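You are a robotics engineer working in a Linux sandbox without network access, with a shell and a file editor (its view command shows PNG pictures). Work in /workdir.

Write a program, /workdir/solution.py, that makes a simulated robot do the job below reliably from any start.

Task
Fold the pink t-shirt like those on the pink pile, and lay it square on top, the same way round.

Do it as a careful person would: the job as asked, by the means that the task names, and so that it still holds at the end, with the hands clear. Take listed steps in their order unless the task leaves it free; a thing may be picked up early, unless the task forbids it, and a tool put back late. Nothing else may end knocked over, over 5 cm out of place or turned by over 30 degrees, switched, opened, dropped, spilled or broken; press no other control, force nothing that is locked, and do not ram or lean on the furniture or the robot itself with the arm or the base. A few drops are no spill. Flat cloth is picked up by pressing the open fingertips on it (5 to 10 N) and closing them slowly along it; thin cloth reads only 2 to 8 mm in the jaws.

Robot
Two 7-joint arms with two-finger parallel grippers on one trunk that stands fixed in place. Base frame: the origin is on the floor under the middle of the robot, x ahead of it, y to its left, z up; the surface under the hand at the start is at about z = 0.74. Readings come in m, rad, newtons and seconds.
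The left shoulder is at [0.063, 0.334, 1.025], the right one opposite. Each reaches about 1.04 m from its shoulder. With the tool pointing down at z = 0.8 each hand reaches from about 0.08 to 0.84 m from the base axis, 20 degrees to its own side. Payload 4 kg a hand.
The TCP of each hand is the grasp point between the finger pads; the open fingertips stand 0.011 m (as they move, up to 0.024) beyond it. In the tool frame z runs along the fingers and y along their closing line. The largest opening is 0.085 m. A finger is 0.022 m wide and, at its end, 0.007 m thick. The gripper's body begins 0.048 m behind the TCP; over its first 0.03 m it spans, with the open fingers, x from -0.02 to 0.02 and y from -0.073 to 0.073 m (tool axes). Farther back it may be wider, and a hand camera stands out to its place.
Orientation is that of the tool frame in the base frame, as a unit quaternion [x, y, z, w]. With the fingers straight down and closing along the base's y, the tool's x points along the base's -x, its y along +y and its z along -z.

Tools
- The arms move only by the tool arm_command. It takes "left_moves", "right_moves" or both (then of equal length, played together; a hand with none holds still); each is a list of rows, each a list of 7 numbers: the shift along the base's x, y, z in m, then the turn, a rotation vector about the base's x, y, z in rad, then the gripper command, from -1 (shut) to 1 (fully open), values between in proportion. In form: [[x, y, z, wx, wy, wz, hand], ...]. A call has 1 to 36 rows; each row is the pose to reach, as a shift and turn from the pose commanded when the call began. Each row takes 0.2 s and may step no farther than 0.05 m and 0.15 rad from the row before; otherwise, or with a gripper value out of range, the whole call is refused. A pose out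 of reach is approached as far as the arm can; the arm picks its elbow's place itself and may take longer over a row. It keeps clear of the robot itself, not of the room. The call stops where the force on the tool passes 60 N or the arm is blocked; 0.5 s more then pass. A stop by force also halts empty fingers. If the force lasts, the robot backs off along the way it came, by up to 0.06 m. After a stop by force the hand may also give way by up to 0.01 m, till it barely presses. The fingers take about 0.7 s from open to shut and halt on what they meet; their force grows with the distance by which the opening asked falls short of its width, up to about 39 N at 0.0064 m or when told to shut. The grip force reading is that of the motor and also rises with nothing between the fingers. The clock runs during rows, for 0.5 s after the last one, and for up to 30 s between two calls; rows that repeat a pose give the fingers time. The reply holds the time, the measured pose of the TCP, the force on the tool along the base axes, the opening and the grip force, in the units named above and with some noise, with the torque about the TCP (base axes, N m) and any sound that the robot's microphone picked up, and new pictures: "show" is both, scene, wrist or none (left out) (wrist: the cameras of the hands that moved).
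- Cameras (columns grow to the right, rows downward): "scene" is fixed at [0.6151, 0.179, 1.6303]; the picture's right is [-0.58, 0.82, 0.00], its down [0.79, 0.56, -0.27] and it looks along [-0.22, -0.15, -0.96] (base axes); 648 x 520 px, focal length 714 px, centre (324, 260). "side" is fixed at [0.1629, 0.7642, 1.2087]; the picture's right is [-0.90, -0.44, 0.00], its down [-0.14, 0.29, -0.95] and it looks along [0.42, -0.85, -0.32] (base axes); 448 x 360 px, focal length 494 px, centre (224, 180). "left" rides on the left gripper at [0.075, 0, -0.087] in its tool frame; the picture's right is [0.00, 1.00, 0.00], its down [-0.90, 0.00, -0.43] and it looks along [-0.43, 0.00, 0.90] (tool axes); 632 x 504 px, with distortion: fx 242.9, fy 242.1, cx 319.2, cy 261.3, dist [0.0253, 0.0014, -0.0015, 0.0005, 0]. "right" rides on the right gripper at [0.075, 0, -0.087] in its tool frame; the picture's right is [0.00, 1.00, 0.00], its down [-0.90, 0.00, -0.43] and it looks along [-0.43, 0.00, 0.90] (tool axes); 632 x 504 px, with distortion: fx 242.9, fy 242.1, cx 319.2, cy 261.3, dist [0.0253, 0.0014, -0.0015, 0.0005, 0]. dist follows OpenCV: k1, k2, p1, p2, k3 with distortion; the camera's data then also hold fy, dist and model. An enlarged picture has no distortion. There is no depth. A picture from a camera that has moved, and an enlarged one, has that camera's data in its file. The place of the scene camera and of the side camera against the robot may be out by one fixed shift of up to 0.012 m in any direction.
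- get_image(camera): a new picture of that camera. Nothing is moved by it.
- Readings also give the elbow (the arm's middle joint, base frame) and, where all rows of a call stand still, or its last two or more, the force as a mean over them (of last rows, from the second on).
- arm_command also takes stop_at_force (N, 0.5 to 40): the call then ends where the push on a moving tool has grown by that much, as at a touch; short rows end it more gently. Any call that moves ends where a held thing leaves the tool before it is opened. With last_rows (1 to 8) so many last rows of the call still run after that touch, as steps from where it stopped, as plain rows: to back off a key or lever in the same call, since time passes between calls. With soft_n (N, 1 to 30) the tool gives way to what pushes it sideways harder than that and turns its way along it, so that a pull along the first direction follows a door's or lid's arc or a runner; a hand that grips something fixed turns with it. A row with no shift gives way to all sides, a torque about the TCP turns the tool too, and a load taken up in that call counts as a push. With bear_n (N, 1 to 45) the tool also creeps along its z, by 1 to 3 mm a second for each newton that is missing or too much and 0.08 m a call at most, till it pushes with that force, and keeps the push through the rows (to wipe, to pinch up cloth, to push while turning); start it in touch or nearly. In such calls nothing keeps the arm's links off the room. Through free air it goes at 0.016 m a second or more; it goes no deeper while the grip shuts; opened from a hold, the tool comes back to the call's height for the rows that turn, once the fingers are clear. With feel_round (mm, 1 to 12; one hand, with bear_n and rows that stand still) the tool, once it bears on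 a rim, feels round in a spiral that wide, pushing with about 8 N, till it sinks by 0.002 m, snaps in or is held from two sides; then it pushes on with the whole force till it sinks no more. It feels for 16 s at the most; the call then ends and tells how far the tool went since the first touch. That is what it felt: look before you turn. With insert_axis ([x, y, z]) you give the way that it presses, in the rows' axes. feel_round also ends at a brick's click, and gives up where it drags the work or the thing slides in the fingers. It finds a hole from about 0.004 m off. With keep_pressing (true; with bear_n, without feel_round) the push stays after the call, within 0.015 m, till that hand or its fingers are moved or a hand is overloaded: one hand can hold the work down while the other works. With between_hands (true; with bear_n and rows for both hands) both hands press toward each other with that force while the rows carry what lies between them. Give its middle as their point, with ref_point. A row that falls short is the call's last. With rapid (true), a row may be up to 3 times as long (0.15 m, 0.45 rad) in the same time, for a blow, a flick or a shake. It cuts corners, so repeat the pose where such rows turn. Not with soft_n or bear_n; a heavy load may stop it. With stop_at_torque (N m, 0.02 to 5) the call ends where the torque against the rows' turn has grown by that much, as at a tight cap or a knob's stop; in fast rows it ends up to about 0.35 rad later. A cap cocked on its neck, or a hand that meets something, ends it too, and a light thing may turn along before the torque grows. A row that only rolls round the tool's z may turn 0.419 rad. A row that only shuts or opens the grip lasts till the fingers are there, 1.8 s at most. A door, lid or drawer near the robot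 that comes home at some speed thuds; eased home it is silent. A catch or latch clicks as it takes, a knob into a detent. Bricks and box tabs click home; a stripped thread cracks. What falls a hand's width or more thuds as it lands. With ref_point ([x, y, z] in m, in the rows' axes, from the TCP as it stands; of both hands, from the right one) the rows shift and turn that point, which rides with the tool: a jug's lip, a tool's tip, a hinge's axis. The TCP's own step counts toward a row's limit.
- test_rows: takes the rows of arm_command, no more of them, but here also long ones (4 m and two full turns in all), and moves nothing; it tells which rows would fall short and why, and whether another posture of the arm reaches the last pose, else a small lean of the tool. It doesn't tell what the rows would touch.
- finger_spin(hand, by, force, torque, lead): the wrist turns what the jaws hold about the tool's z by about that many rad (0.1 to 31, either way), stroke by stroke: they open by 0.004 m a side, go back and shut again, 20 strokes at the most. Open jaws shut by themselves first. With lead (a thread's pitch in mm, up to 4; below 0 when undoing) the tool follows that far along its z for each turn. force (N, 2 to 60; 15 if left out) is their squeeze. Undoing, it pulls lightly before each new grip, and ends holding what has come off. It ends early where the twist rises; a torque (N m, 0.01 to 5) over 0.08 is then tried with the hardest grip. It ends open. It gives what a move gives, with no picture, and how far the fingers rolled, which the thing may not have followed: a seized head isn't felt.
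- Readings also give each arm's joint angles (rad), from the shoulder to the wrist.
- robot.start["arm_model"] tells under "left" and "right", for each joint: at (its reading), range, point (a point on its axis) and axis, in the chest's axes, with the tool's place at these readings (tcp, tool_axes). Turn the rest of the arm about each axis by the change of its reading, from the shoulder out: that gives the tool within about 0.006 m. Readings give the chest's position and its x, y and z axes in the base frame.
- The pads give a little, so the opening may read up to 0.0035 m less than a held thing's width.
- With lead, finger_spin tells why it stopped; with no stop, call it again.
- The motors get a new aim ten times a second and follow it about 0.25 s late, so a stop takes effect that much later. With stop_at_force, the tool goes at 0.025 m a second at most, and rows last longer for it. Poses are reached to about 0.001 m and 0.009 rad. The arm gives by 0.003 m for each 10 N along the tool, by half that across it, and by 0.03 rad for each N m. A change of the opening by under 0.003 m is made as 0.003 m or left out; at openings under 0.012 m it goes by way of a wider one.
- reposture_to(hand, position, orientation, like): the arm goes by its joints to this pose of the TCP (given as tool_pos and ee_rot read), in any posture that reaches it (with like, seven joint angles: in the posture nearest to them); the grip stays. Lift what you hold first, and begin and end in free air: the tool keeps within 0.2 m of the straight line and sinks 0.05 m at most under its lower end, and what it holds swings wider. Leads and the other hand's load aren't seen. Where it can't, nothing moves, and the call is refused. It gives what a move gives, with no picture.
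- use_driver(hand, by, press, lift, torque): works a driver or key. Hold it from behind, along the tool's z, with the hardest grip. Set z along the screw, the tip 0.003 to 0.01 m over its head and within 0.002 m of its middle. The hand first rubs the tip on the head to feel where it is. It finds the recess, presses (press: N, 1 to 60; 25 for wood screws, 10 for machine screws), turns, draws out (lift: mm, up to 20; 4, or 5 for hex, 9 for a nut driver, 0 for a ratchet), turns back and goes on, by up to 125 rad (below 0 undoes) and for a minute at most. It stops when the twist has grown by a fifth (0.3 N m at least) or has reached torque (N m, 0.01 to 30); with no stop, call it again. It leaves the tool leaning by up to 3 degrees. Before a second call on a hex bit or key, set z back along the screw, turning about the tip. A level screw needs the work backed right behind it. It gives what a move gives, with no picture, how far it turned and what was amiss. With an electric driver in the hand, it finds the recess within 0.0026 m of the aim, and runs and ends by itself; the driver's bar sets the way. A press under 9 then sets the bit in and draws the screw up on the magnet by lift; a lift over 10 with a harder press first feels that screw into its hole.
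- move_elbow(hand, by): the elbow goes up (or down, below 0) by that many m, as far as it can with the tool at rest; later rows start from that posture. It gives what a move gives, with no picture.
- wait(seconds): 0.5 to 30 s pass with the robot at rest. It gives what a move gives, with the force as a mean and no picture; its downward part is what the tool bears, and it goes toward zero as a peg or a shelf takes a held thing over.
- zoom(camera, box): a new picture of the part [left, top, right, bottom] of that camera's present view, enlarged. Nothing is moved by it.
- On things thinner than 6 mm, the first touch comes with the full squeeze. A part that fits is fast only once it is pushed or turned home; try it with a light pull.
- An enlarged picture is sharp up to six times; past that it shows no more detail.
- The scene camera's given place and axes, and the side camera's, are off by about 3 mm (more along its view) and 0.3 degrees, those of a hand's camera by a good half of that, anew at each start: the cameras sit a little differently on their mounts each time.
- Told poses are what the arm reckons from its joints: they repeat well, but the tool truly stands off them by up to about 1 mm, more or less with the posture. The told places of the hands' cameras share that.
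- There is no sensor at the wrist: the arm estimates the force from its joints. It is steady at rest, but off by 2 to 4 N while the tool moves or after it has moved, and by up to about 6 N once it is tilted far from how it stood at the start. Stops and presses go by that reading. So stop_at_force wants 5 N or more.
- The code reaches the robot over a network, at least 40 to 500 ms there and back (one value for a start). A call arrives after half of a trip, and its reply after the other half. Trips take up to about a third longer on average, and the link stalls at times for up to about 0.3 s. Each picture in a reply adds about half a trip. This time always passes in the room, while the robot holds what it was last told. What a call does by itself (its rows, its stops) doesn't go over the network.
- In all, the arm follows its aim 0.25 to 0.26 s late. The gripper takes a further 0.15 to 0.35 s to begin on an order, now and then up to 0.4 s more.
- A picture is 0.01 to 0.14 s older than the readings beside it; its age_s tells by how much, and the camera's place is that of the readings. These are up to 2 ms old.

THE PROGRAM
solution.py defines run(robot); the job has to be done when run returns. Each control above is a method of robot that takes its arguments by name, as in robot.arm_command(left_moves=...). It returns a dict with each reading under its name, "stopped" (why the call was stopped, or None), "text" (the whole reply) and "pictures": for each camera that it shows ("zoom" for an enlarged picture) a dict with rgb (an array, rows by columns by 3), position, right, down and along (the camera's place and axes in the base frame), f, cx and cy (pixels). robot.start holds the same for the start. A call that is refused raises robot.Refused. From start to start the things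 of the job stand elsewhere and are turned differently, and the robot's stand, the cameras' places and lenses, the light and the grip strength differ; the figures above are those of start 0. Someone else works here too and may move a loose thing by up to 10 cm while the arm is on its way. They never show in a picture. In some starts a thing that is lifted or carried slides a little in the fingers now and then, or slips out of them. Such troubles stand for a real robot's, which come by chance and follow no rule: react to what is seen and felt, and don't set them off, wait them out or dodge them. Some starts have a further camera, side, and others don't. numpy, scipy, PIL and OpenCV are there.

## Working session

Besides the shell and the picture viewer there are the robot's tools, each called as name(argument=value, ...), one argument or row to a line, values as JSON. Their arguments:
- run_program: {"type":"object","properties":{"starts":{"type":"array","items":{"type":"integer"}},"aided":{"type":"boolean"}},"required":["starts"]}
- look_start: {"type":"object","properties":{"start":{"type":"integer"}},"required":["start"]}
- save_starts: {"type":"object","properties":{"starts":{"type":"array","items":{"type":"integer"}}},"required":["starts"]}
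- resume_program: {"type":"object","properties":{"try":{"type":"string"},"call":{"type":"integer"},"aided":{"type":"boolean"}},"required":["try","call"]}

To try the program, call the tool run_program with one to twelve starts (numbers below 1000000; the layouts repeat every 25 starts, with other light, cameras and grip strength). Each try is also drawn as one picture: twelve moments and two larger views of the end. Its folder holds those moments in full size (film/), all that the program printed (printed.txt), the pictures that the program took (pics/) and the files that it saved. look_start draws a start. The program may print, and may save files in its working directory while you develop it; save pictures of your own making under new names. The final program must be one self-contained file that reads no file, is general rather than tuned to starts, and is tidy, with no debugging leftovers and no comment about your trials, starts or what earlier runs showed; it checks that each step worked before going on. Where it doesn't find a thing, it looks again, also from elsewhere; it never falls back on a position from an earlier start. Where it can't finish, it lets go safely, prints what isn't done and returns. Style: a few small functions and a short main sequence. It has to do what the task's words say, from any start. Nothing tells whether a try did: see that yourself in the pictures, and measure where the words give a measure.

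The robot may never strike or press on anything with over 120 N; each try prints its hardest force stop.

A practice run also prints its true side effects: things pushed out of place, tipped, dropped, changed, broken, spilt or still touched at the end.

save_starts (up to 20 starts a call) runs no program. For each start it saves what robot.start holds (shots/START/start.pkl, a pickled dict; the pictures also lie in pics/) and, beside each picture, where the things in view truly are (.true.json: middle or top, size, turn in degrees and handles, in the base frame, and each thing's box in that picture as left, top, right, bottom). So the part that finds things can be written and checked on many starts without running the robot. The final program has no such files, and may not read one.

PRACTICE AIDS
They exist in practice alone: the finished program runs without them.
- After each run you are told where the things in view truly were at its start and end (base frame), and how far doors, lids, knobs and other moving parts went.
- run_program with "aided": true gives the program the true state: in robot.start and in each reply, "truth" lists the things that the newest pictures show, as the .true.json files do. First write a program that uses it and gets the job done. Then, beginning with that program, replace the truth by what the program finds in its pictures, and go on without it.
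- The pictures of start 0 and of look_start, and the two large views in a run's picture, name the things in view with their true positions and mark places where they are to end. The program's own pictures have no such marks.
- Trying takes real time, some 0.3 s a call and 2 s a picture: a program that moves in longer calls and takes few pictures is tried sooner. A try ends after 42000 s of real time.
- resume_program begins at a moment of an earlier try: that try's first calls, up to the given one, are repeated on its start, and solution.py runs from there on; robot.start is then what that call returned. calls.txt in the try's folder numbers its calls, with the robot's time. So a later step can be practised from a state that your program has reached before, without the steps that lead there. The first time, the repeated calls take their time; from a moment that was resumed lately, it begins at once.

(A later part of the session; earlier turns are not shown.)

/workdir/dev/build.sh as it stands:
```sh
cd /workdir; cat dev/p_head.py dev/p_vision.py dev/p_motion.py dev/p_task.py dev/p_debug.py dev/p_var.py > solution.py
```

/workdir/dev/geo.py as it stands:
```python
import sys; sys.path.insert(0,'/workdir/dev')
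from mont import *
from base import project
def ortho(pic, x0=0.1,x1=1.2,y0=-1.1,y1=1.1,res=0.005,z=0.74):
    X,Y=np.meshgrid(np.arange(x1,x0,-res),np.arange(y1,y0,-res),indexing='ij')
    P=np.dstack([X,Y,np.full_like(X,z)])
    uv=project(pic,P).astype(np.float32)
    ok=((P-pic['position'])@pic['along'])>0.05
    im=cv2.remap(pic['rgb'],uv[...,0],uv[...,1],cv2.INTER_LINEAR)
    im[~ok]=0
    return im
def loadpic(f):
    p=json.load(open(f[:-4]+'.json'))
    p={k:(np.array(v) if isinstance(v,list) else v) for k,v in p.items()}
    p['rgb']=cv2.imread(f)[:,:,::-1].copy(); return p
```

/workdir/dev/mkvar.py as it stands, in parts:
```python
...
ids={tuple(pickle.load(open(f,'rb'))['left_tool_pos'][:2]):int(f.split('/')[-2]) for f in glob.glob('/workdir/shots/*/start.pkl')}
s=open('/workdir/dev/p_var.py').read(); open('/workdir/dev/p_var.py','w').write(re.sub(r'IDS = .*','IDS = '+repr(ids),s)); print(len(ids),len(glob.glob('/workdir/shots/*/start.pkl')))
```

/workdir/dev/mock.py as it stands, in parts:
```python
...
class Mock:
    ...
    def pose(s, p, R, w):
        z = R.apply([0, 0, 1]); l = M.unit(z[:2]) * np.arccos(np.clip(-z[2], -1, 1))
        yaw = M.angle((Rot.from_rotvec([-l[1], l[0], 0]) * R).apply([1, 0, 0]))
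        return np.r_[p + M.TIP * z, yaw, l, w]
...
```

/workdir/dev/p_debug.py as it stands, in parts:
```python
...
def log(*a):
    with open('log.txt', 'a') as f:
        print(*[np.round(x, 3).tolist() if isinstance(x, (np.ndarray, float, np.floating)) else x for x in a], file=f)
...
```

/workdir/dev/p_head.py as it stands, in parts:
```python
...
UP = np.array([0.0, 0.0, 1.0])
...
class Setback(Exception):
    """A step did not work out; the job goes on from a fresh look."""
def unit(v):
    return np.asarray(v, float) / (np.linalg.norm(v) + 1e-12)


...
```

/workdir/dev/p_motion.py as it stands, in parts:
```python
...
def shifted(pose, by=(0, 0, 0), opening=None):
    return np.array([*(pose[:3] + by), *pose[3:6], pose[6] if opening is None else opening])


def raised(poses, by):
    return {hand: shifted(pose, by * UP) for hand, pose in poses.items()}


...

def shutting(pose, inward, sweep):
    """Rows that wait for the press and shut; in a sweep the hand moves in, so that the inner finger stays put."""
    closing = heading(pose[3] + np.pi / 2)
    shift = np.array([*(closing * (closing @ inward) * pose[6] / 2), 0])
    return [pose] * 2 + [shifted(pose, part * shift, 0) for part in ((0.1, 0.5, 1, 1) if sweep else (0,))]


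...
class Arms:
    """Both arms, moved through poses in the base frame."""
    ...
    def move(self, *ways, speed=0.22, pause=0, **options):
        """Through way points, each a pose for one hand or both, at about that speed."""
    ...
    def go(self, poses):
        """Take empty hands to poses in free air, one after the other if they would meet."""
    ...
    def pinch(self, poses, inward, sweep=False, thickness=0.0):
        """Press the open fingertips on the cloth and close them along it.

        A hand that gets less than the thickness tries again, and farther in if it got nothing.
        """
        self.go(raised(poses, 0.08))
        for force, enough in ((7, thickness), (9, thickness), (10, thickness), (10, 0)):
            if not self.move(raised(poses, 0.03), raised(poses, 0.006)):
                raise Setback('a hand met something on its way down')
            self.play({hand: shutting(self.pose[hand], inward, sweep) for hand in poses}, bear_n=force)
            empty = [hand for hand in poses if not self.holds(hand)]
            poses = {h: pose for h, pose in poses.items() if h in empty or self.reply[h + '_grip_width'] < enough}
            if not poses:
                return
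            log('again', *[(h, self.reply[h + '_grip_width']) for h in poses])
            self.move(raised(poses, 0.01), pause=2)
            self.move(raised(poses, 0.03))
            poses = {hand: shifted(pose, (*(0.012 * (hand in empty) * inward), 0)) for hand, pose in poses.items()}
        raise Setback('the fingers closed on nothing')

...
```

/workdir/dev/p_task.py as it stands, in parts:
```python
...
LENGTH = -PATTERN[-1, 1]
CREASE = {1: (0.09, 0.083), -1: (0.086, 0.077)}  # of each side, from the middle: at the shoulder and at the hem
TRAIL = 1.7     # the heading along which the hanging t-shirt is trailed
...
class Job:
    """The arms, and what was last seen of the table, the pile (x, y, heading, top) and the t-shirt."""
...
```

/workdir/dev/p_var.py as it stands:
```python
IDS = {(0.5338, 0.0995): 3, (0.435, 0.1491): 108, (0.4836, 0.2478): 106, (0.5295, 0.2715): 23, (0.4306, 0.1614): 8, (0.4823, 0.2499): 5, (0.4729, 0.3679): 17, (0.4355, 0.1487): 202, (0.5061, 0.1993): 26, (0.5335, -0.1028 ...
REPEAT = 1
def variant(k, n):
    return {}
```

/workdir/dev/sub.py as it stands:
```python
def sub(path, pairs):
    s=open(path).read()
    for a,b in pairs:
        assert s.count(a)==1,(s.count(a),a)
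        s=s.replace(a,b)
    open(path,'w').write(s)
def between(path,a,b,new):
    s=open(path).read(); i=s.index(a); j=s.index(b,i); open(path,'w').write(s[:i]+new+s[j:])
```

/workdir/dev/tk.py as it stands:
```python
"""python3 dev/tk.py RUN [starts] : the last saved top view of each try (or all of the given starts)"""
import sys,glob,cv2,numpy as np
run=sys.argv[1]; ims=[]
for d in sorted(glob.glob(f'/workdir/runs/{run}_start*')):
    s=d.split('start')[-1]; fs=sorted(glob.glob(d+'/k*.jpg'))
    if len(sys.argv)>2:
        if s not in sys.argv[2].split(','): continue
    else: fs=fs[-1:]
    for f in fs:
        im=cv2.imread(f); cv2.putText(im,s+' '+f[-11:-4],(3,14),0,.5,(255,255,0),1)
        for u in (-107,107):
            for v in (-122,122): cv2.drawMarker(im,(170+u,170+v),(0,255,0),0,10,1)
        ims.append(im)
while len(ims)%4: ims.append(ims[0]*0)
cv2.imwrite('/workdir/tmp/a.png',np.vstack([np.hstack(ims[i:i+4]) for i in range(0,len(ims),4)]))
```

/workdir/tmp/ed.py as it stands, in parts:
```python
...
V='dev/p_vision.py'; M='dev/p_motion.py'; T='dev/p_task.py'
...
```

```bash
cd /workdir; cat dev/lays.py | head -60; cat dev/pk.py; grep -hE "^(frame|side)" runs/020_start30[459]/log.txt; grep -h "truth" runs/019_start206/log.txt | tail -2; grep -E "NOTE" runs/020_*/log.txt | sed -E 's/\| [lr]:.*NOTE/NOTE/' | cut -c1-260
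```

```text
"""python3 dev/lays.py RUN [starts] : the looks after each diagonal lay, cached as masks"""
from v import *
import geo,pickle
def stitched(pics,c,half,n,z=.748):
    O=[geo.ortho(p,c[0]-half,c[0]+half,c[1]-half,c[1]+half,2*half/n,z)[:n,:n,::-1].astype(float) for p in pics[:2]]
    if len(O)==1: return O[0].astype(np.uint8).copy()
    ok=[ndimage.binary_erosion(o.sum(axis=2)>0,iterations=2,border_value=1) for o in O]; both=ok[0]&ok[1]
    if both.any(): O[1]*=np.median(O[0][both],axis=0)/np.median(O[1][both],axis=0)
    use=ok[0]&((np.indices((n,n))[1]<n/2)|~ok[1]); return np.where(use[...,None],O[0],O[1]).clip(0,255).astype(np.uint8).copy()
def looks_after(d,marker):
    """picture groups that follow each log line that begins with marker"""
    L=open(d+'/log.txt').read(); out=[]; G=groups(d); F=[f for g in G for f in g]
    for m in re.finditer('^'+marker,L,re.M):
        k=len(re.findall(r"get_image \{'camera': '(?:left|right)'",L[:m.start()]))
        g=[g for g in G if F.index(g[0])>=k and len(g)>1]
        if g: out.append((g[0],L[m.start():]))
    return out
if __name__=='__main__':
    run=sys.argv[1]; starts=[int(s) for s in sys.argv[2].split(',')] if len(sys.argv)>2 and sys.argv[2] else None
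    ims=[]; half=.34; n=310
    for s,d in dirs(run,starts):
        L=open(d+'/log.txt').read(); pile=np.array(eval(re.search(r'^pile (\[[^]]*\])',L,re.M).group(1)))
        for g,rest in looks_after(d,'gap'):
            pics=[loadpic(f) for f in g]; v=View(pics,.745,pile); m=largest(v.cloth)
            c=(cells_of(m).min(axis=0)+cells_of(m).max(axis=0))/2
            im=stitched(pics,c,half,n); name=f'{run}_{s}_{os.path.basename(g[0])[:3]}'
            t=re.search(r'truth (\[\[.*?\]\]) (\[.*?\])',rest)
            truth=(np.array(eval(t.group(1))),np.array(eval(t.group(2)))) if t else None
            os.makedirs('/workdir/cache',exist_ok=True)
            pickle.dump(dict(mask=m,printed=v.printed,im=im,c=c,half=half,truth=truth,files=g,pile=pile),open(f'/workdir/cache/lay_{name}.pkl','wb'))
            px=lambda P:np.round((np.array([c[1]+half,c[0]+half])-np.asarray(P)[...,1::-1])*n/2/half).astype(np.int32)
            st=re.search(r'^state (\[.*?\])',rest,re.M)
            if st: cv2.polylines(im,[px(placed(np.array(eval(st.group(1))),both_halves(PATTERN)))],False,(0,255,0),1)
            if truth:
                for k,p in enumerate([*truth[0],truth[1]]): cv2.putText(im,'0123N'[k],tuple(map(int,px(p)+(-4,4))),0,.45,(255,255,0),1)
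            label(im,name[4:]); ims.append(im)
    cv2.imwrite('/workdir/tmp/a.png',mont(ims,5))
"""python3 dev/pk.py RUN starts marker[,marker] half : stitched looks that follow log markers"""
from lays import *
run=sys.argv[1]; starts=[int(s) for s in sys.argv[2].split(',')] if sys.argv[2] else None
marks=sys.argv[3].split(','); half=float(sys.argv[4]); cols=int(sys.argv[5]); n=min(1560//cols,390); ims=[]
for s,d in dirs(run,starts):
    L=open(d+'/log.txt').read(); pile=np.array(eval(re.search(r'^pile (\[[^]]*\])',L,re.M).group(1)))
    for mk in marks:
        mk,_,k=mk.partition('@'); found=looks_after(d,mk)
        try: found=[found[int(k)]] if k else found
        except IndexError: found=[]
        if not found: ims.append(np.zeros((n,n,3),np.uint8))
        for g,rest in found:
            pics=[loadpic(f) for f in g]; m=largest(View(pics,.755,pile).cloth)
            if not m.any(): ims.append(np.zeros((n,n,3),np.uint8)); continue
            c=(cells_of(m).min(axis=0)+cells_of(m).max(axis=0))/2
            im=stitched(pics,c,half,n,.755); label(im,f'{s} {mk} #{os.path.basename(g[0])[:3]}'); ims.append(im)
cv2.imwrite('/workdir/tmp/a.png',mont(ims,cols))
side 1 [[0.262, -0.121], [0.249, -0.146], [0.125, -0.481], [0.176, -0.456], [0.176, -0.411]]
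frame [0.848, -0.155, -0.023] 0.005 [0.603, -0.063, -0.03] [0.356, 0.494]
side -1 [[-0.263, -0.118], [-0.247, -0.143], [-0.125, -0.47], [-0.162, -0.445], [-0.163, -0.4]]
frame [0.837, -0.171, -0.03] 0.003 [0.601, -0.166, -0.052] [0.183, 0.494]
side 1 [[0.262, -0.123], [0.249, -0.148], [0.125, -0.491], [0.185, -0.466], [0.184, -0.421]]
frame [0.847, 0.14, -0.093] 0.006 [0.601, 0.247, -0.079] [0.362, 0.505]
side -1 [[-0.266, -0.118], [-0.25, -0.143], [-0.125, -0.469], [-0.164, -0.444], [-0.166, -0.399]]
frame [0.834, 0.132, -0.082] 0.004 [0.595, 0.148, -0.081] [0.185, 0.501]
side 1 [[0.262, -0.12], [0.247, -0.145], [0.125, -0.482], [0.183, -0.457], [0.183, -0.412]]
frame [0.845, 0.048, -0.028] 0.006 [0.597, 0.142, -0.036] [0.356, 0.498]
side -1 [[-0.263, -0.117], [-0.251, -0.142], [-0.125, -0.462], [-0.163, -0.437], [-0.164, -0.392]]
frame [0.834, 0.033, -0.036] 0.003 [0.592, 0.041, -0.05] [0.183, 0.496]
   truth [[0.664, -0.373, 0.791], [0.625, -0.513, 0.787], [0.573, -0.355, 0.798], [0.574, -0.435, 0.8]] [0.629, -0.433, 0.795] 0.27 0.817 [[0.4, -0.455, 0.81], [0.602, -0.528, 0.793], [0.671, -0.349, 0.788], [0.449, -0.286, 0.797]]
   truth [[0.664, -0.373, 0.79], [0.627, -0.508, 0.789], [0.573, -0.355, 0.798], [0.574, -0.434, 0.801]] [0.629, -0.432, 0.792] 0.27 0.821 [[0.4, -0.455, 0.81], [0.611, -0.521, 0.79], [0.671, -0.349, 0.788], [0.448, -0.286, 0.797]]
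runs/020_start300/log.txt:#64 t=134.7 real=1602 rows=4 NOTE right hand out of reach, approached as far as the arm can: row 3 (row 3: the arm would meet the other arm; short by 0.042 m and 0.0 rad)
runs/020_start304/log.txt:#54 t=116.0 real=1447 rows=4 NOTE left hand out of reach, approached as far as the arm can: row 2 (row 2: the arm would meet the other arm; short by 0.031 m and 0.0 rad)
runs/020_start304/log.txt:#59 t=133.2 real=1460 rows=8 rapid NOTE left hand out of reach, approached as far as the arm can: row 7 (row 7: the arm would meet the other arm; short by 0.032 m and 0.157 rad)
runs/020_start304/log.txt:#101 t=234.7 real=2998 rows=10 rapid NOTE right hand out of reach, approached as far as the arm can: row 8 (row 8: joint 6, 7 at its end (1 is at the shoulder); short by 0.028 m and 0.14 rad)
runs/020_start304/log.txt:#103 t=236.9 real=3000 rows=4 rapid NOTE right hand out of reach, approached as far as the arm can: row 1 (row 1: joint 6, 7 at its end (1 is at the shoulder); short by 0.026 m and 0.122 rad)
runs/020_start310/log.txt:#52 t=113.0 real=1112 rows=8 rapid NOTE left hand out of reach, approached as far as the arm can: row 7 (row 7: joint 1 at its end (1 is at the shoulder); short by 0.024 m and 0.07 rad)
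runs/020_start310/log.txt:#54 t=115.3 real=1113 rows=2 rapid NOTE left hand out of reach, approached as far as the arm can: row 1 (row 1: joint 1 at its end (1 is at the shoulder); short by 0.042 m and 0.122 rad)
runs/020_start310/log.txt:#56 t=117.0 real=1114 rows=3 NOTE left hand out of reach, approached as far as the arm can: row 1 (row 1: joint 1 at its end (1 is at the shoulder); short by 0.021 m and 0.017 rad)
runs/020_start319/log.txt:#83 t=202.4 real=2822 rows=10 rapid NOTE left hand out of reach, approached as far as the arm can: row 8 (row 8: joint 6, 7 at its end (1 is at the shoulder); short by 0.02 m and 0.105 rad)
runs/020_start319/log.txt:#85 t=204.8 real=2823 rows=4 rapid NOTE left hand out of reach, approached as far as the arm can: row 1 (row 1: joint 6, 7 at its end (1 is at the shoulder); short by 0.024 m and 0.105 rad)
runs/020_start321/log.txt:#99 t=218.9 real=3421 rows=8 rapid NOTE left hand out of reach, approached as far as the arm can: row 7 (row 7: the arm would meet the other arm; short by 0.034 m and 0.157 rad)
runs/020_start321/log.txt:#100 t=220.9 real=3423 rows=2 rapid NOTE left hand out of reach, approached as far as the arm can: row 1 (row 1: the arm would meet the other arm; short by 0.026 m and 0.122 rad)
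runs/020_start321/log.txt:#101 t=222.2 real=3424 rows=3 NOTE left hand out of reach, approached as far as the arm can: row 3 (row 3: the arm would meet the other arm; short by 0.011 m and 0.0 rad)
runs/020_start321/log.txt:#103 t=227.4 real=3427 rows=4 NOTE right hand out of reach, approached as far as the arm can: row 4 (row 4: joint 4 at its end (1 is at the shoulder); short by 0.013 m and 0.0 rad)
```

```bash
cd /workdir/dev; python3 pk.py 020 "" "side -1@-1" 0.28 4; cp ../tmp/a.png ../tmp/b.png;  python3 pk.py 020 "" "frame@-1" 0.17 4
```

```text
(no output)
```

View /workdir/tmp/b.png

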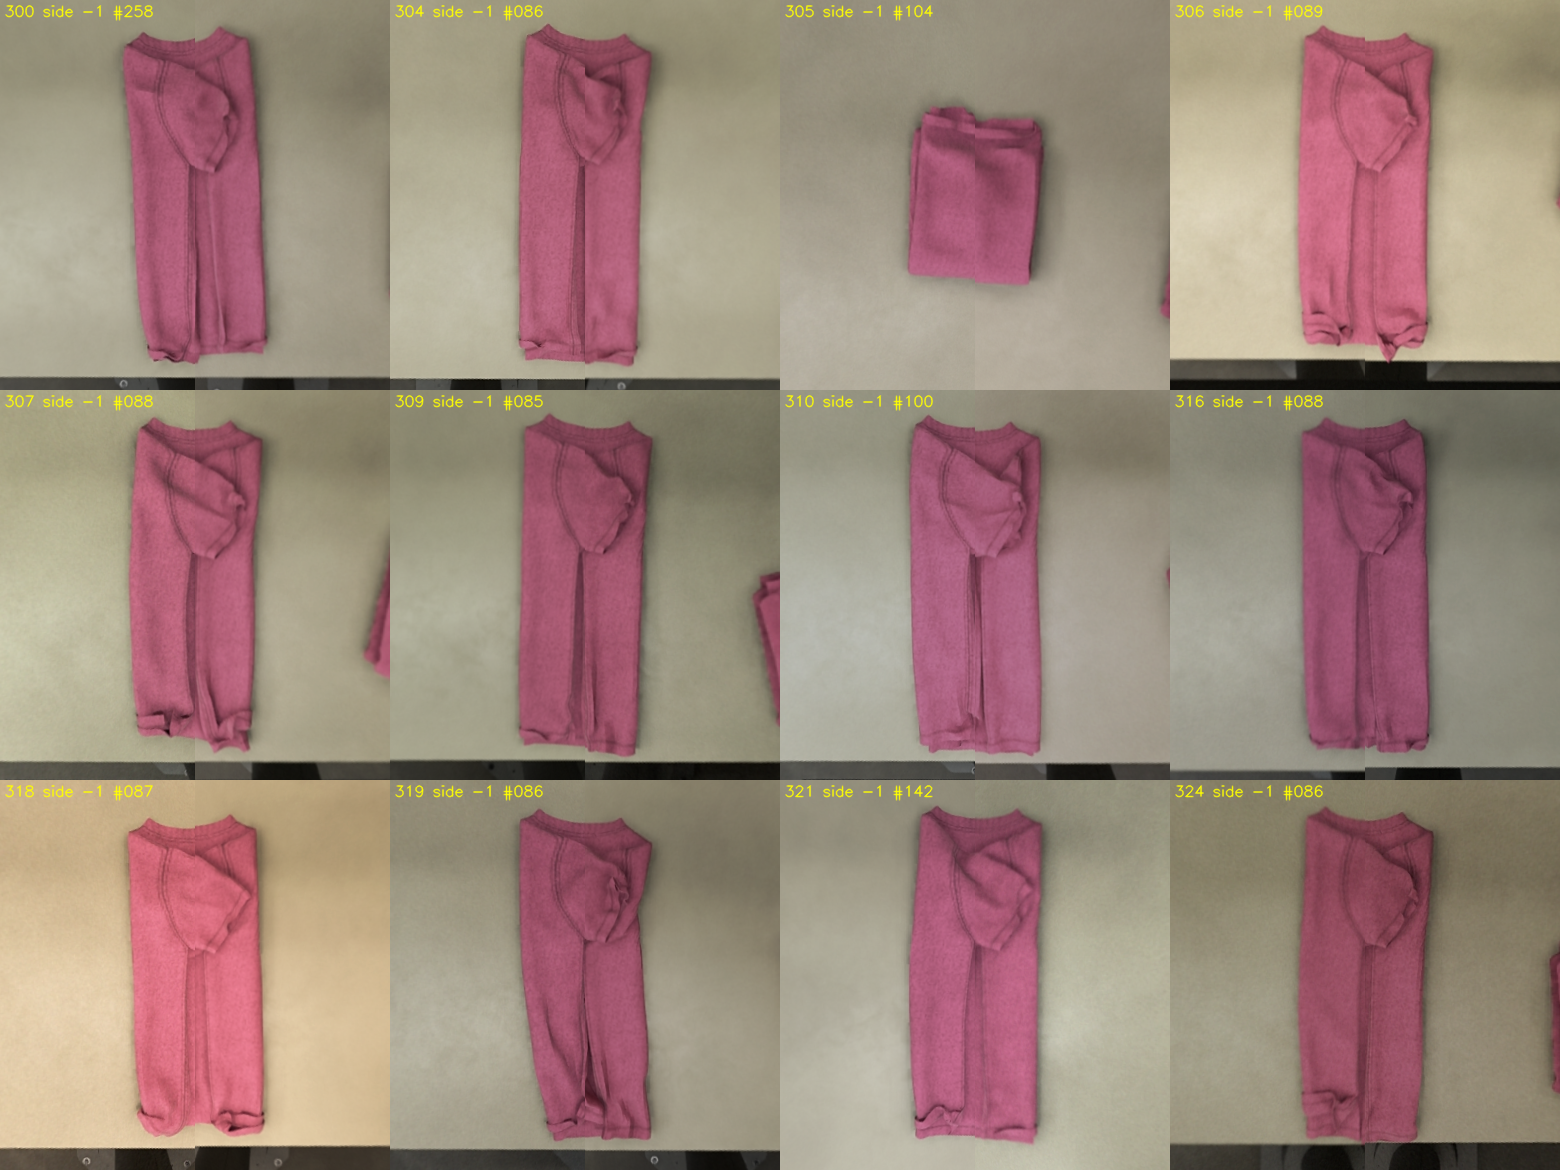

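View /workdir/tmp/a.png

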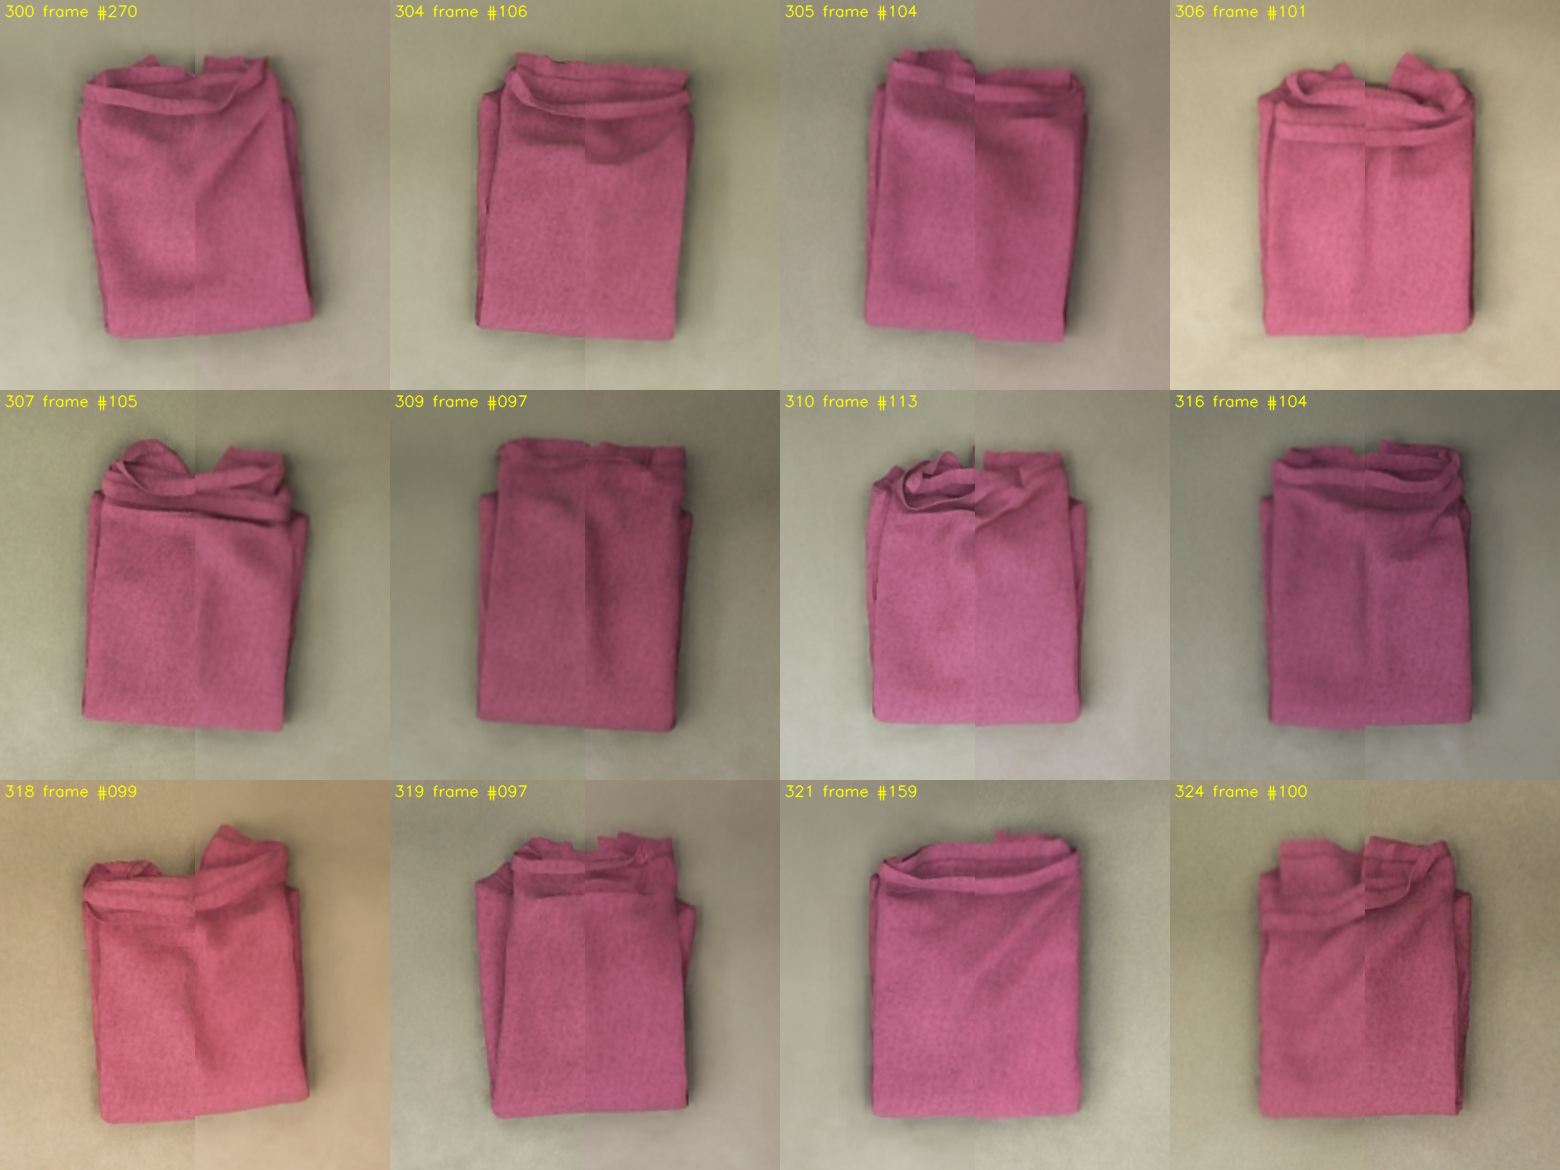

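```bash
cd /workdir; for s in runs/019_*; do echo $s $(grep -E "^(again|grip)" $s/log.txt | cut -c1-30 | tr '\n' ';'); done; grep -n -B3 -A22 "^again ('left', 0.0028)" runs/020_start300/log.txt | sed -E 's/ e\[[^]]*\] q \[[^]]*\]//g' | cut -c1-200; cd dev; python3 pk.py 020 "" "swing@0" 0.17 4; cp ../tmp/a.png ../tmp/b.png; python3 tk.py 020 300,318,321
```

```text
runs/019_start202 grip 0.005 0.006 [0.266, 0.885;
runs/019_start206 grip 0.007 0.006 [0.219, 0.496;
runs/019_start208 grip 0.005 0.006 [0.004, 0.301;
runs/019_start209 grip 0.006 0.005 [0.281, 0.58,;
runs/019_start210 grip 0.006 0.006 [-2.935, 0.01;
runs/019_start216 again ('left', 0.0) ('right', ;again ('left', 0.0) ('right', ;again ('left', 0.0) ('right', ;again ('left', 0.0);again ('left', 0.0) ('right', ;again ('left', 0.0) ('right', ;again ('left', 0.0);grip 0.002 0.006 [0.586, 0.671;again ('left', 0.0) ('right', ;again ('right', 0.0017);grip 0.005 0.005 [-3.18, -0.00;
runs/019_start218 grip 0.006 0.007 [0.239, 0.588;
runs/019_start220 again ('right', 0.0047);again ('right', 0.004);again ('right', 0.004);grip 0.006 0.004 [-2.82, -0.09;grip 0.006 0.006 [-2.71, -0.08;
runs/019_start221 again ('left', 0.004);again ('left', 0.0036);again ('left', 0.004);grip 0.004 0.005 [-0.166, 0.30;
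runs/019_start222 grip 0.005 0.006 [0.118, 0.896;
runs/019_start223 grip 0.006 0.006 [0.002, 0.102;
runs/019_start224 grip 0.006 0.006 [-0.31, 0.101;
146-#93 t=229.4 real=2591 rows=8 rapid | l:[0.5851, -0.0786, 0.8399] F[0.5, 2.0, 2.3] w0.0407 | r:[0.4339, -0.0649, 0.8416] F[0.7, 2.4, 0.7] w0.0405 
147-#94 t=230.8 real=2609 rows=3 | l:[0.586, -0.0778, 0.7694] F[0.5, -1.3, 6.3] w0.0407 | r:[0.4345, -0.0643, 0.7709] F[-1.0, 2.1, 10.2] w0.0412 
148-#95 t=232.8 real=2697 rows=6 bear_n | l:[0.5885, -0.0601, 0.7715] F[-0.5, -1.9, 7.3] w0.0028 | r:[0.4354, -0.046, 0.7734] F[0.5, -0.8, 10.0] w0.0056 
149:again ('left', 0.0028)
150-#96 t=234.2 real=2759 rows=3 | l:[0.5837, -0.0759, 0.7705] F[1.1, -0.6, 3.9] w0.0407 
151-#97 t=235.9 real=2812 rows=1 | l:[0.5828, -0.0746, 0.7899] F[0.7, -0.5, 1.1] w0.0407 
152-#98 t=237.3 real=2850 rows=2 | l:[0.5856, -0.0773, 0.771] F[1.1, 0.8, 2.9] w0.0407 
153-#99 t=239.2 real=2922 rows=6 bear_n | l:[0.5875, -0.0598, 0.7713] F[0.3, -1.8, 8.9] w0.002 
154-again ('left', 0.002)
155-#100 t=240.6 real=2975 rows=3 | l:[0.5838, -0.0757, 0.7698] F[0.0, -0.5, 4.3] w0.04 
156-#101 t=241.6 real=3012 rows=1 | l:[0.5838, -0.0745, 0.7895] F[0.5, -0.6, 0.3] w0.04 
157-#102 t=243.0 real=3063 rows=2 | l:[0.5853, -0.0781, 0.771] F[0.6, -0.7, 3.1] w0.0405 
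158-#103 t=245.0 real=3155 rows=6 bear_n | l:[0.5874, -0.0614, 0.7707] F[0.3, -3.2, 9.0] w0.002 
159-again ('left', 0.002)
160-#104 t=246.4 real=3212 rows=3 | l:[0.5845, -0.0752, 0.77] F[0.8, -0.5, 5.1] w0.04 
161-#105 t=247.3 real=3249 rows=1 | l:[0.5843, -0.0739, 0.7873] F[0.9, 0.1, 0.6] w0.04 
162-#106 t=248.7 real=3296 rows=2 | l:[0.5851, -0.0792, 0.7722] F[0.1, 0.8, 2.0] w0.04 
163-#107 t=250.7 real=3369 rows=6 bear_n | l:[0.5873, -0.0607, 0.7708] F[-1.6, -2.9, 7.7] w0.002 
164-stack 1.53
165-grip 0.002 0.006 [-0.078, 0.002, -0.002] [-0.081, 0.506, -0.037]
166-#108 t=263.9 real=3683 rows=35 | l:[0.6824, -0.2206, 1.0407] F[0.6, -0.4, -0.6] w0.002 | r:[0.6661, -0.3843, 1.0382] F[0.2, 2.5, 1.6] w0.0043 
167-#109 move_elbow {'hand': 'right', 'by': np.float64(0.07549190350448452)}
168-#110 t=270.4 real=3777 rows=13 | l:[0.4418, -0.1994, 0.8286] F[2.1, 0.4, 0.8] w0.002 | r:[0.4233, -0.3501, 0.8215] F[0.0, 0.8, 1.0] w0.0043 
169-#111 t=271.9 real=3795 rows=1 | l:[0.4417, -0.1995, 0.8276] F[0.7, 0.3, 0.8] w0.0351 | r:[0.4236, -0.3502, 0.8215] F[-0.2, 1.0, 0.8] w0.0356 
170-#112 t=273.3 real=3806 rows=2 | l:[0.4257, -0.1971, 0.9052] F[2.2, -0.4, -0.4] w0.0351 | r:[0.4075, -0.368, 0.8936] F[0.3, -0.4, 1.5] w0.0356 
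171-#113 t=274.7 real=3806 rows=3 | r:[0.4074, -0.368, 1.0064] F[0.6, 1.3, 1.3] w0.0356 
```

View /workdir/tmp/b.png

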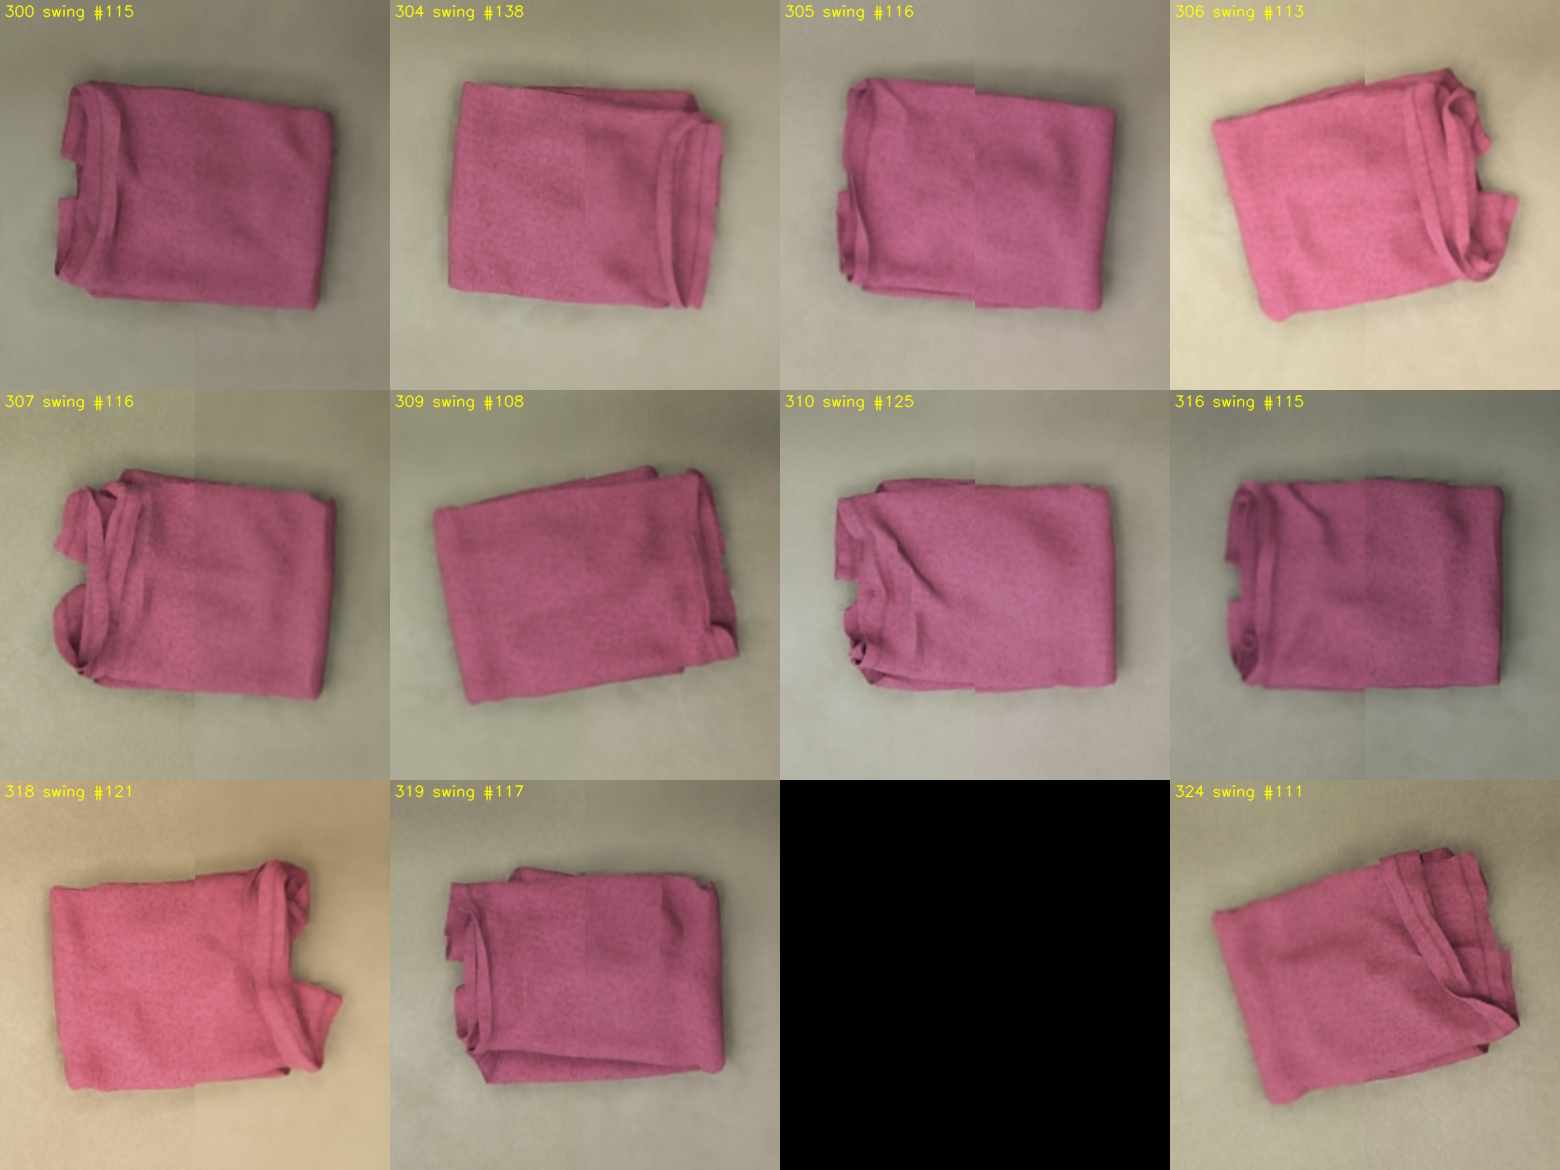

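View /workdir/tmp/a.png

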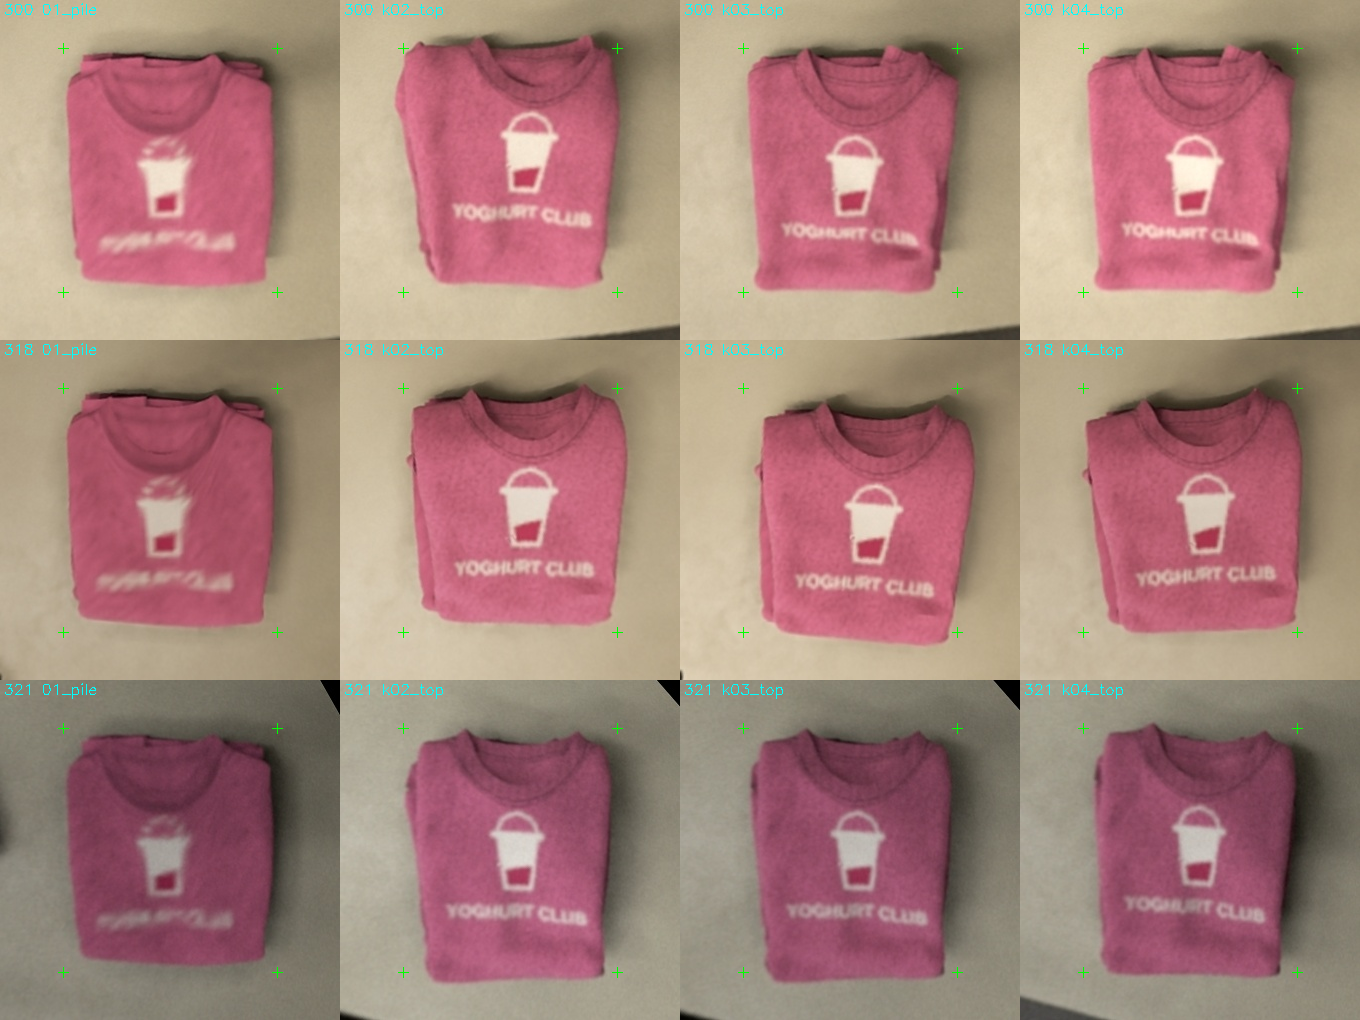

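```bash
cd /workdir; for f in head vision motion task var; do cp dev/p_$f.py dev/old_${f}_020.py; done
cd dev && python3 - <<'EOF'
from sub import *
sub('/workdir/dev/p_task.py', [("CREASE = {1: (0.09, 0.083), -1: (0.086, 0.077)}  #", "CREASE = {1: (0.086, 0.083), -1: (0.094, 0.077)}  #")])
sub('/workdir/dev/p_motion.py', [
("def shutting(pose, inward, sweep):", "def shutting(pose, wait, inward, sweep):"),
("    return [pose] * 2 + [shifted(pose, part * shift, 0)", "    return [pose] * wait + [shifted(pose, part * shift, 0)"),
("""        A hand that gets less than the thickness tries again, and farther in if it got nothing.
        \"\"\"
        self.go(raised(poses, 0.08))
        for force, enough in ((7, thickness), (9, thickness), (10, thickness), (10, 0)):
""", """        A hand that gets nothing tries again farther in; one that gets less than the thickness, nearer the other hand.
        \"\"\"
        middle = np.mean([pose[:2] for pose in poses.values()], axis=0)
        self.go(raised(poses, 0.08))
        for force, wait, enough in ((7, 2, thickness), (9, 5, thickness), (10, 12, thickness), (10, 12, 0)):
"""),
("shutting(self.pose[hand], inward, sweep)", "shutting(self.pose[hand], wait, inward, sweep)"),
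("""            poses = {hand: shifted(pose, (*(0.012 * (hand in empty) * inward), 0)) for hand, pose in poses.items()}
""", """            for hand, pose in poses.items():
                step = 0.012 * inward if hand in empty else 0.003 * inward + 0.005 * unit(middle - pose[:2])
                poses[hand] = shifted(pose, (*step, 0))
"""),
])
s = open('/workdir/dev/p_var.py').read()
ids = s.split('\n')[0]
open('/workdir/dev/p_var_plain.py', 'w').write(s)
open('/workdir/dev/p_var_faults.py', 'w').write(ids + '''
REPEAT = 1
import sys as _sys, collections as _c
B = ('left', 'right')
FAULTS = {
 0: dict(slip=('trail', 1, 2, ('left',)), early=(0.07, -0.07)),
 1: dict(slip=('hang_and_lay', 3, 3, ('right',)), early=(-0.03, 0.09)),
 2: dict(slip=('fold', 1, 2, ('left',))),
 3: dict(slip=('fold', 3, 2, B)),
 5: dict(slip=('swing_round', 1, 3, ('right',))),
 7: dict(slip=('carry', 1, 6, ('left',))),
 8: dict(slip=('carry', 1, 6, B)),
 11: dict(slip=('carry', 2, 2, B)),
 12: dict(late=(0, 0.08)),
 13: dict(late=(0.06, -0.03)),
 14: dict(heap=(0.07, 0.07), packet=(0.04, 0.03)),
 21: dict(slip=('carry', 2, 1, ('right',))),
}
def variant(k, n):
    return dict(FAULTS.get(k, {}))
_count = _c.Counter()
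_carry = Arms.carry
def _faulty_carry(self, *ways, **options):
    name = _sys._getframe(1).f_code.co_name; _count[name] += 1
    if 'slip' in V and V['slip'][:2] == (name, _count[name]):
        _, _, upto, hands = V.pop('slip'); log('FAULT slip', name, hands)
        _carry(self, *ways[:upto], **options)
        self.move({h: shifted(self.pose[h], opening=0.04) for h in hands}, pause=3)
        self.move({h: shifted(self.pose[h], 0.02 * UP) for h in hands}, {h: shifted(self.pose[h], 0.02 * UP, 0) for h in hands}, pause=3)
        raise Setback('the t-shirt slipped or caught on the way')
    _carry(self, *ways, **options)
Arms.carry = _faulty_carry
_measure, _find, _end, _stack = Job.measure_pile, Job.find_pile, Job.end_of_shirt, Job.stack
def _m(self, pictures):
    _measure(self, pictures)
    if 'early' in V: self.pile[:2] += V.pop('early'); log('FAULT early')
def _f(self):
    _find(self)
    if 'late' in V and _sys._getframe(1).f_code.co_name == 'stack': self.pile[:2] += V.pop('late'); log('FAULT late')
def _e(self, spot):
    tip, way = _end(self, spot)
    if 'heap' in V: tip = tip + V.pop('heap'); log('FAULT heap')
    return tip, way
def _s(self, packet, spots):
    if 'packet' in V: packet = packet + (*V.pop('packet'), 0); log('FAULT packet')
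    _stack(self, packet, spots)
Job.measure_pile, Job.find_pile, Job.end_of_shirt, Job.stack = _m, _f, _e, _s
''')
EOF
cp p_var_faults.py p_var.py; cd ..; cat dev/mk.sh; sed -n 1,200p dev/mock2.py 2>/dev/null | head -120; ls dev
```

```text
cd /workdir; sh dev/build.sh; mkdir -p tmp/a tmp/b; rm -f tmp/a/log.txt tmp/b/log.txt
(cd tmp/a; python3 ../../dev/mock.py $1 > ../m1.txt 2>&1) & (cd tmp/b; python3 ../../dev/mock.py $2 > ../m2.txt 2>&1); wait; cat tmp/m1.txt tmp/m2.txt
base.py
build.sh
e1.py
e2.py
e3.py
e4.py
end.py
final.sh
final_020.py
fing.py
flaps.py
geo.py
grips.py
half.py
hang.py
hangtruth.py
ids.txt
last.py
lays.py
look.py
mk.sh
mk2.sh
mkvar.py
mock.py
mock3.py
mont.py
old_head_020.py
old_motion_008.py
old_motion_010.py
old_motion_011.py
old_motion_014.py
old_motion_015.py
old_motion_017.py
old_motion_019.py
old_motion_020.py
old_task_007.py
old_task_008.py
old_task_009.py
old_task_010.py
old_task_011.py
old_task_014.py
old_task_015.py
old_task_017.py
old_task_019.py
old_task_020.py
old_var_020.py
old_vision_010.py
old_vision_015.py
old_vision_017.py
old_vision_020.py
p_debug.py
p_head.py
p_motion.py
p_task.py
p_var.py
p_var_faults.py
p_var_plain.py
p_vision.py
pk.py
seq.py
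solution_011.py
st.py
stages.py
states.py
sub.py
t1.py
t10.py
t2.py
t3.py
t4.py
t5.py
t6.py
t7.py
t8.py
t9.py
tk.py
tops.py
trans.py
truth.py
v.py
valid.py
widths.py
```

```bash
cd /workdir; timeout 550 sh dev/mk.sh "7" "14" | grep -v q7 | cut -c1-200 | tail -30; grep -h FAULT tmp/a/log.txt tmp/b/log.txt
```

```text
== start 7
   !! stage 0 t 14.0 slack -0.01 gap 0.488 [ 0.65 -0.01  1.29] [ 0.42 -0.62  1.08]
   !! stage 7 t 148.8 slack -0.032 gap 0.038 [ 0.61 -0.19  1.03] [ 0.58 -0.31  1.03]
Setback: the t-shirt slipped or caught on the way
Setback: the t-shirt would not lie flat
Setback: the t-shirt would not lie flat
Setback: the t-shirt would not lie flat
Setback: the t-shirt would not lie flat
Not done: the t-shirt would not lie flat.
   pile err [0.03 0.41] clock 1539 stage 49 pics 206 cpu 144
== start 14
The t-shirt lies folded on the pile.
   pile err [0.16 0.4 ] clock 169 stage 8 pics 24 cpu 34
FAULT slip carry ('left',)
FAULT heap
FAULT packet
```

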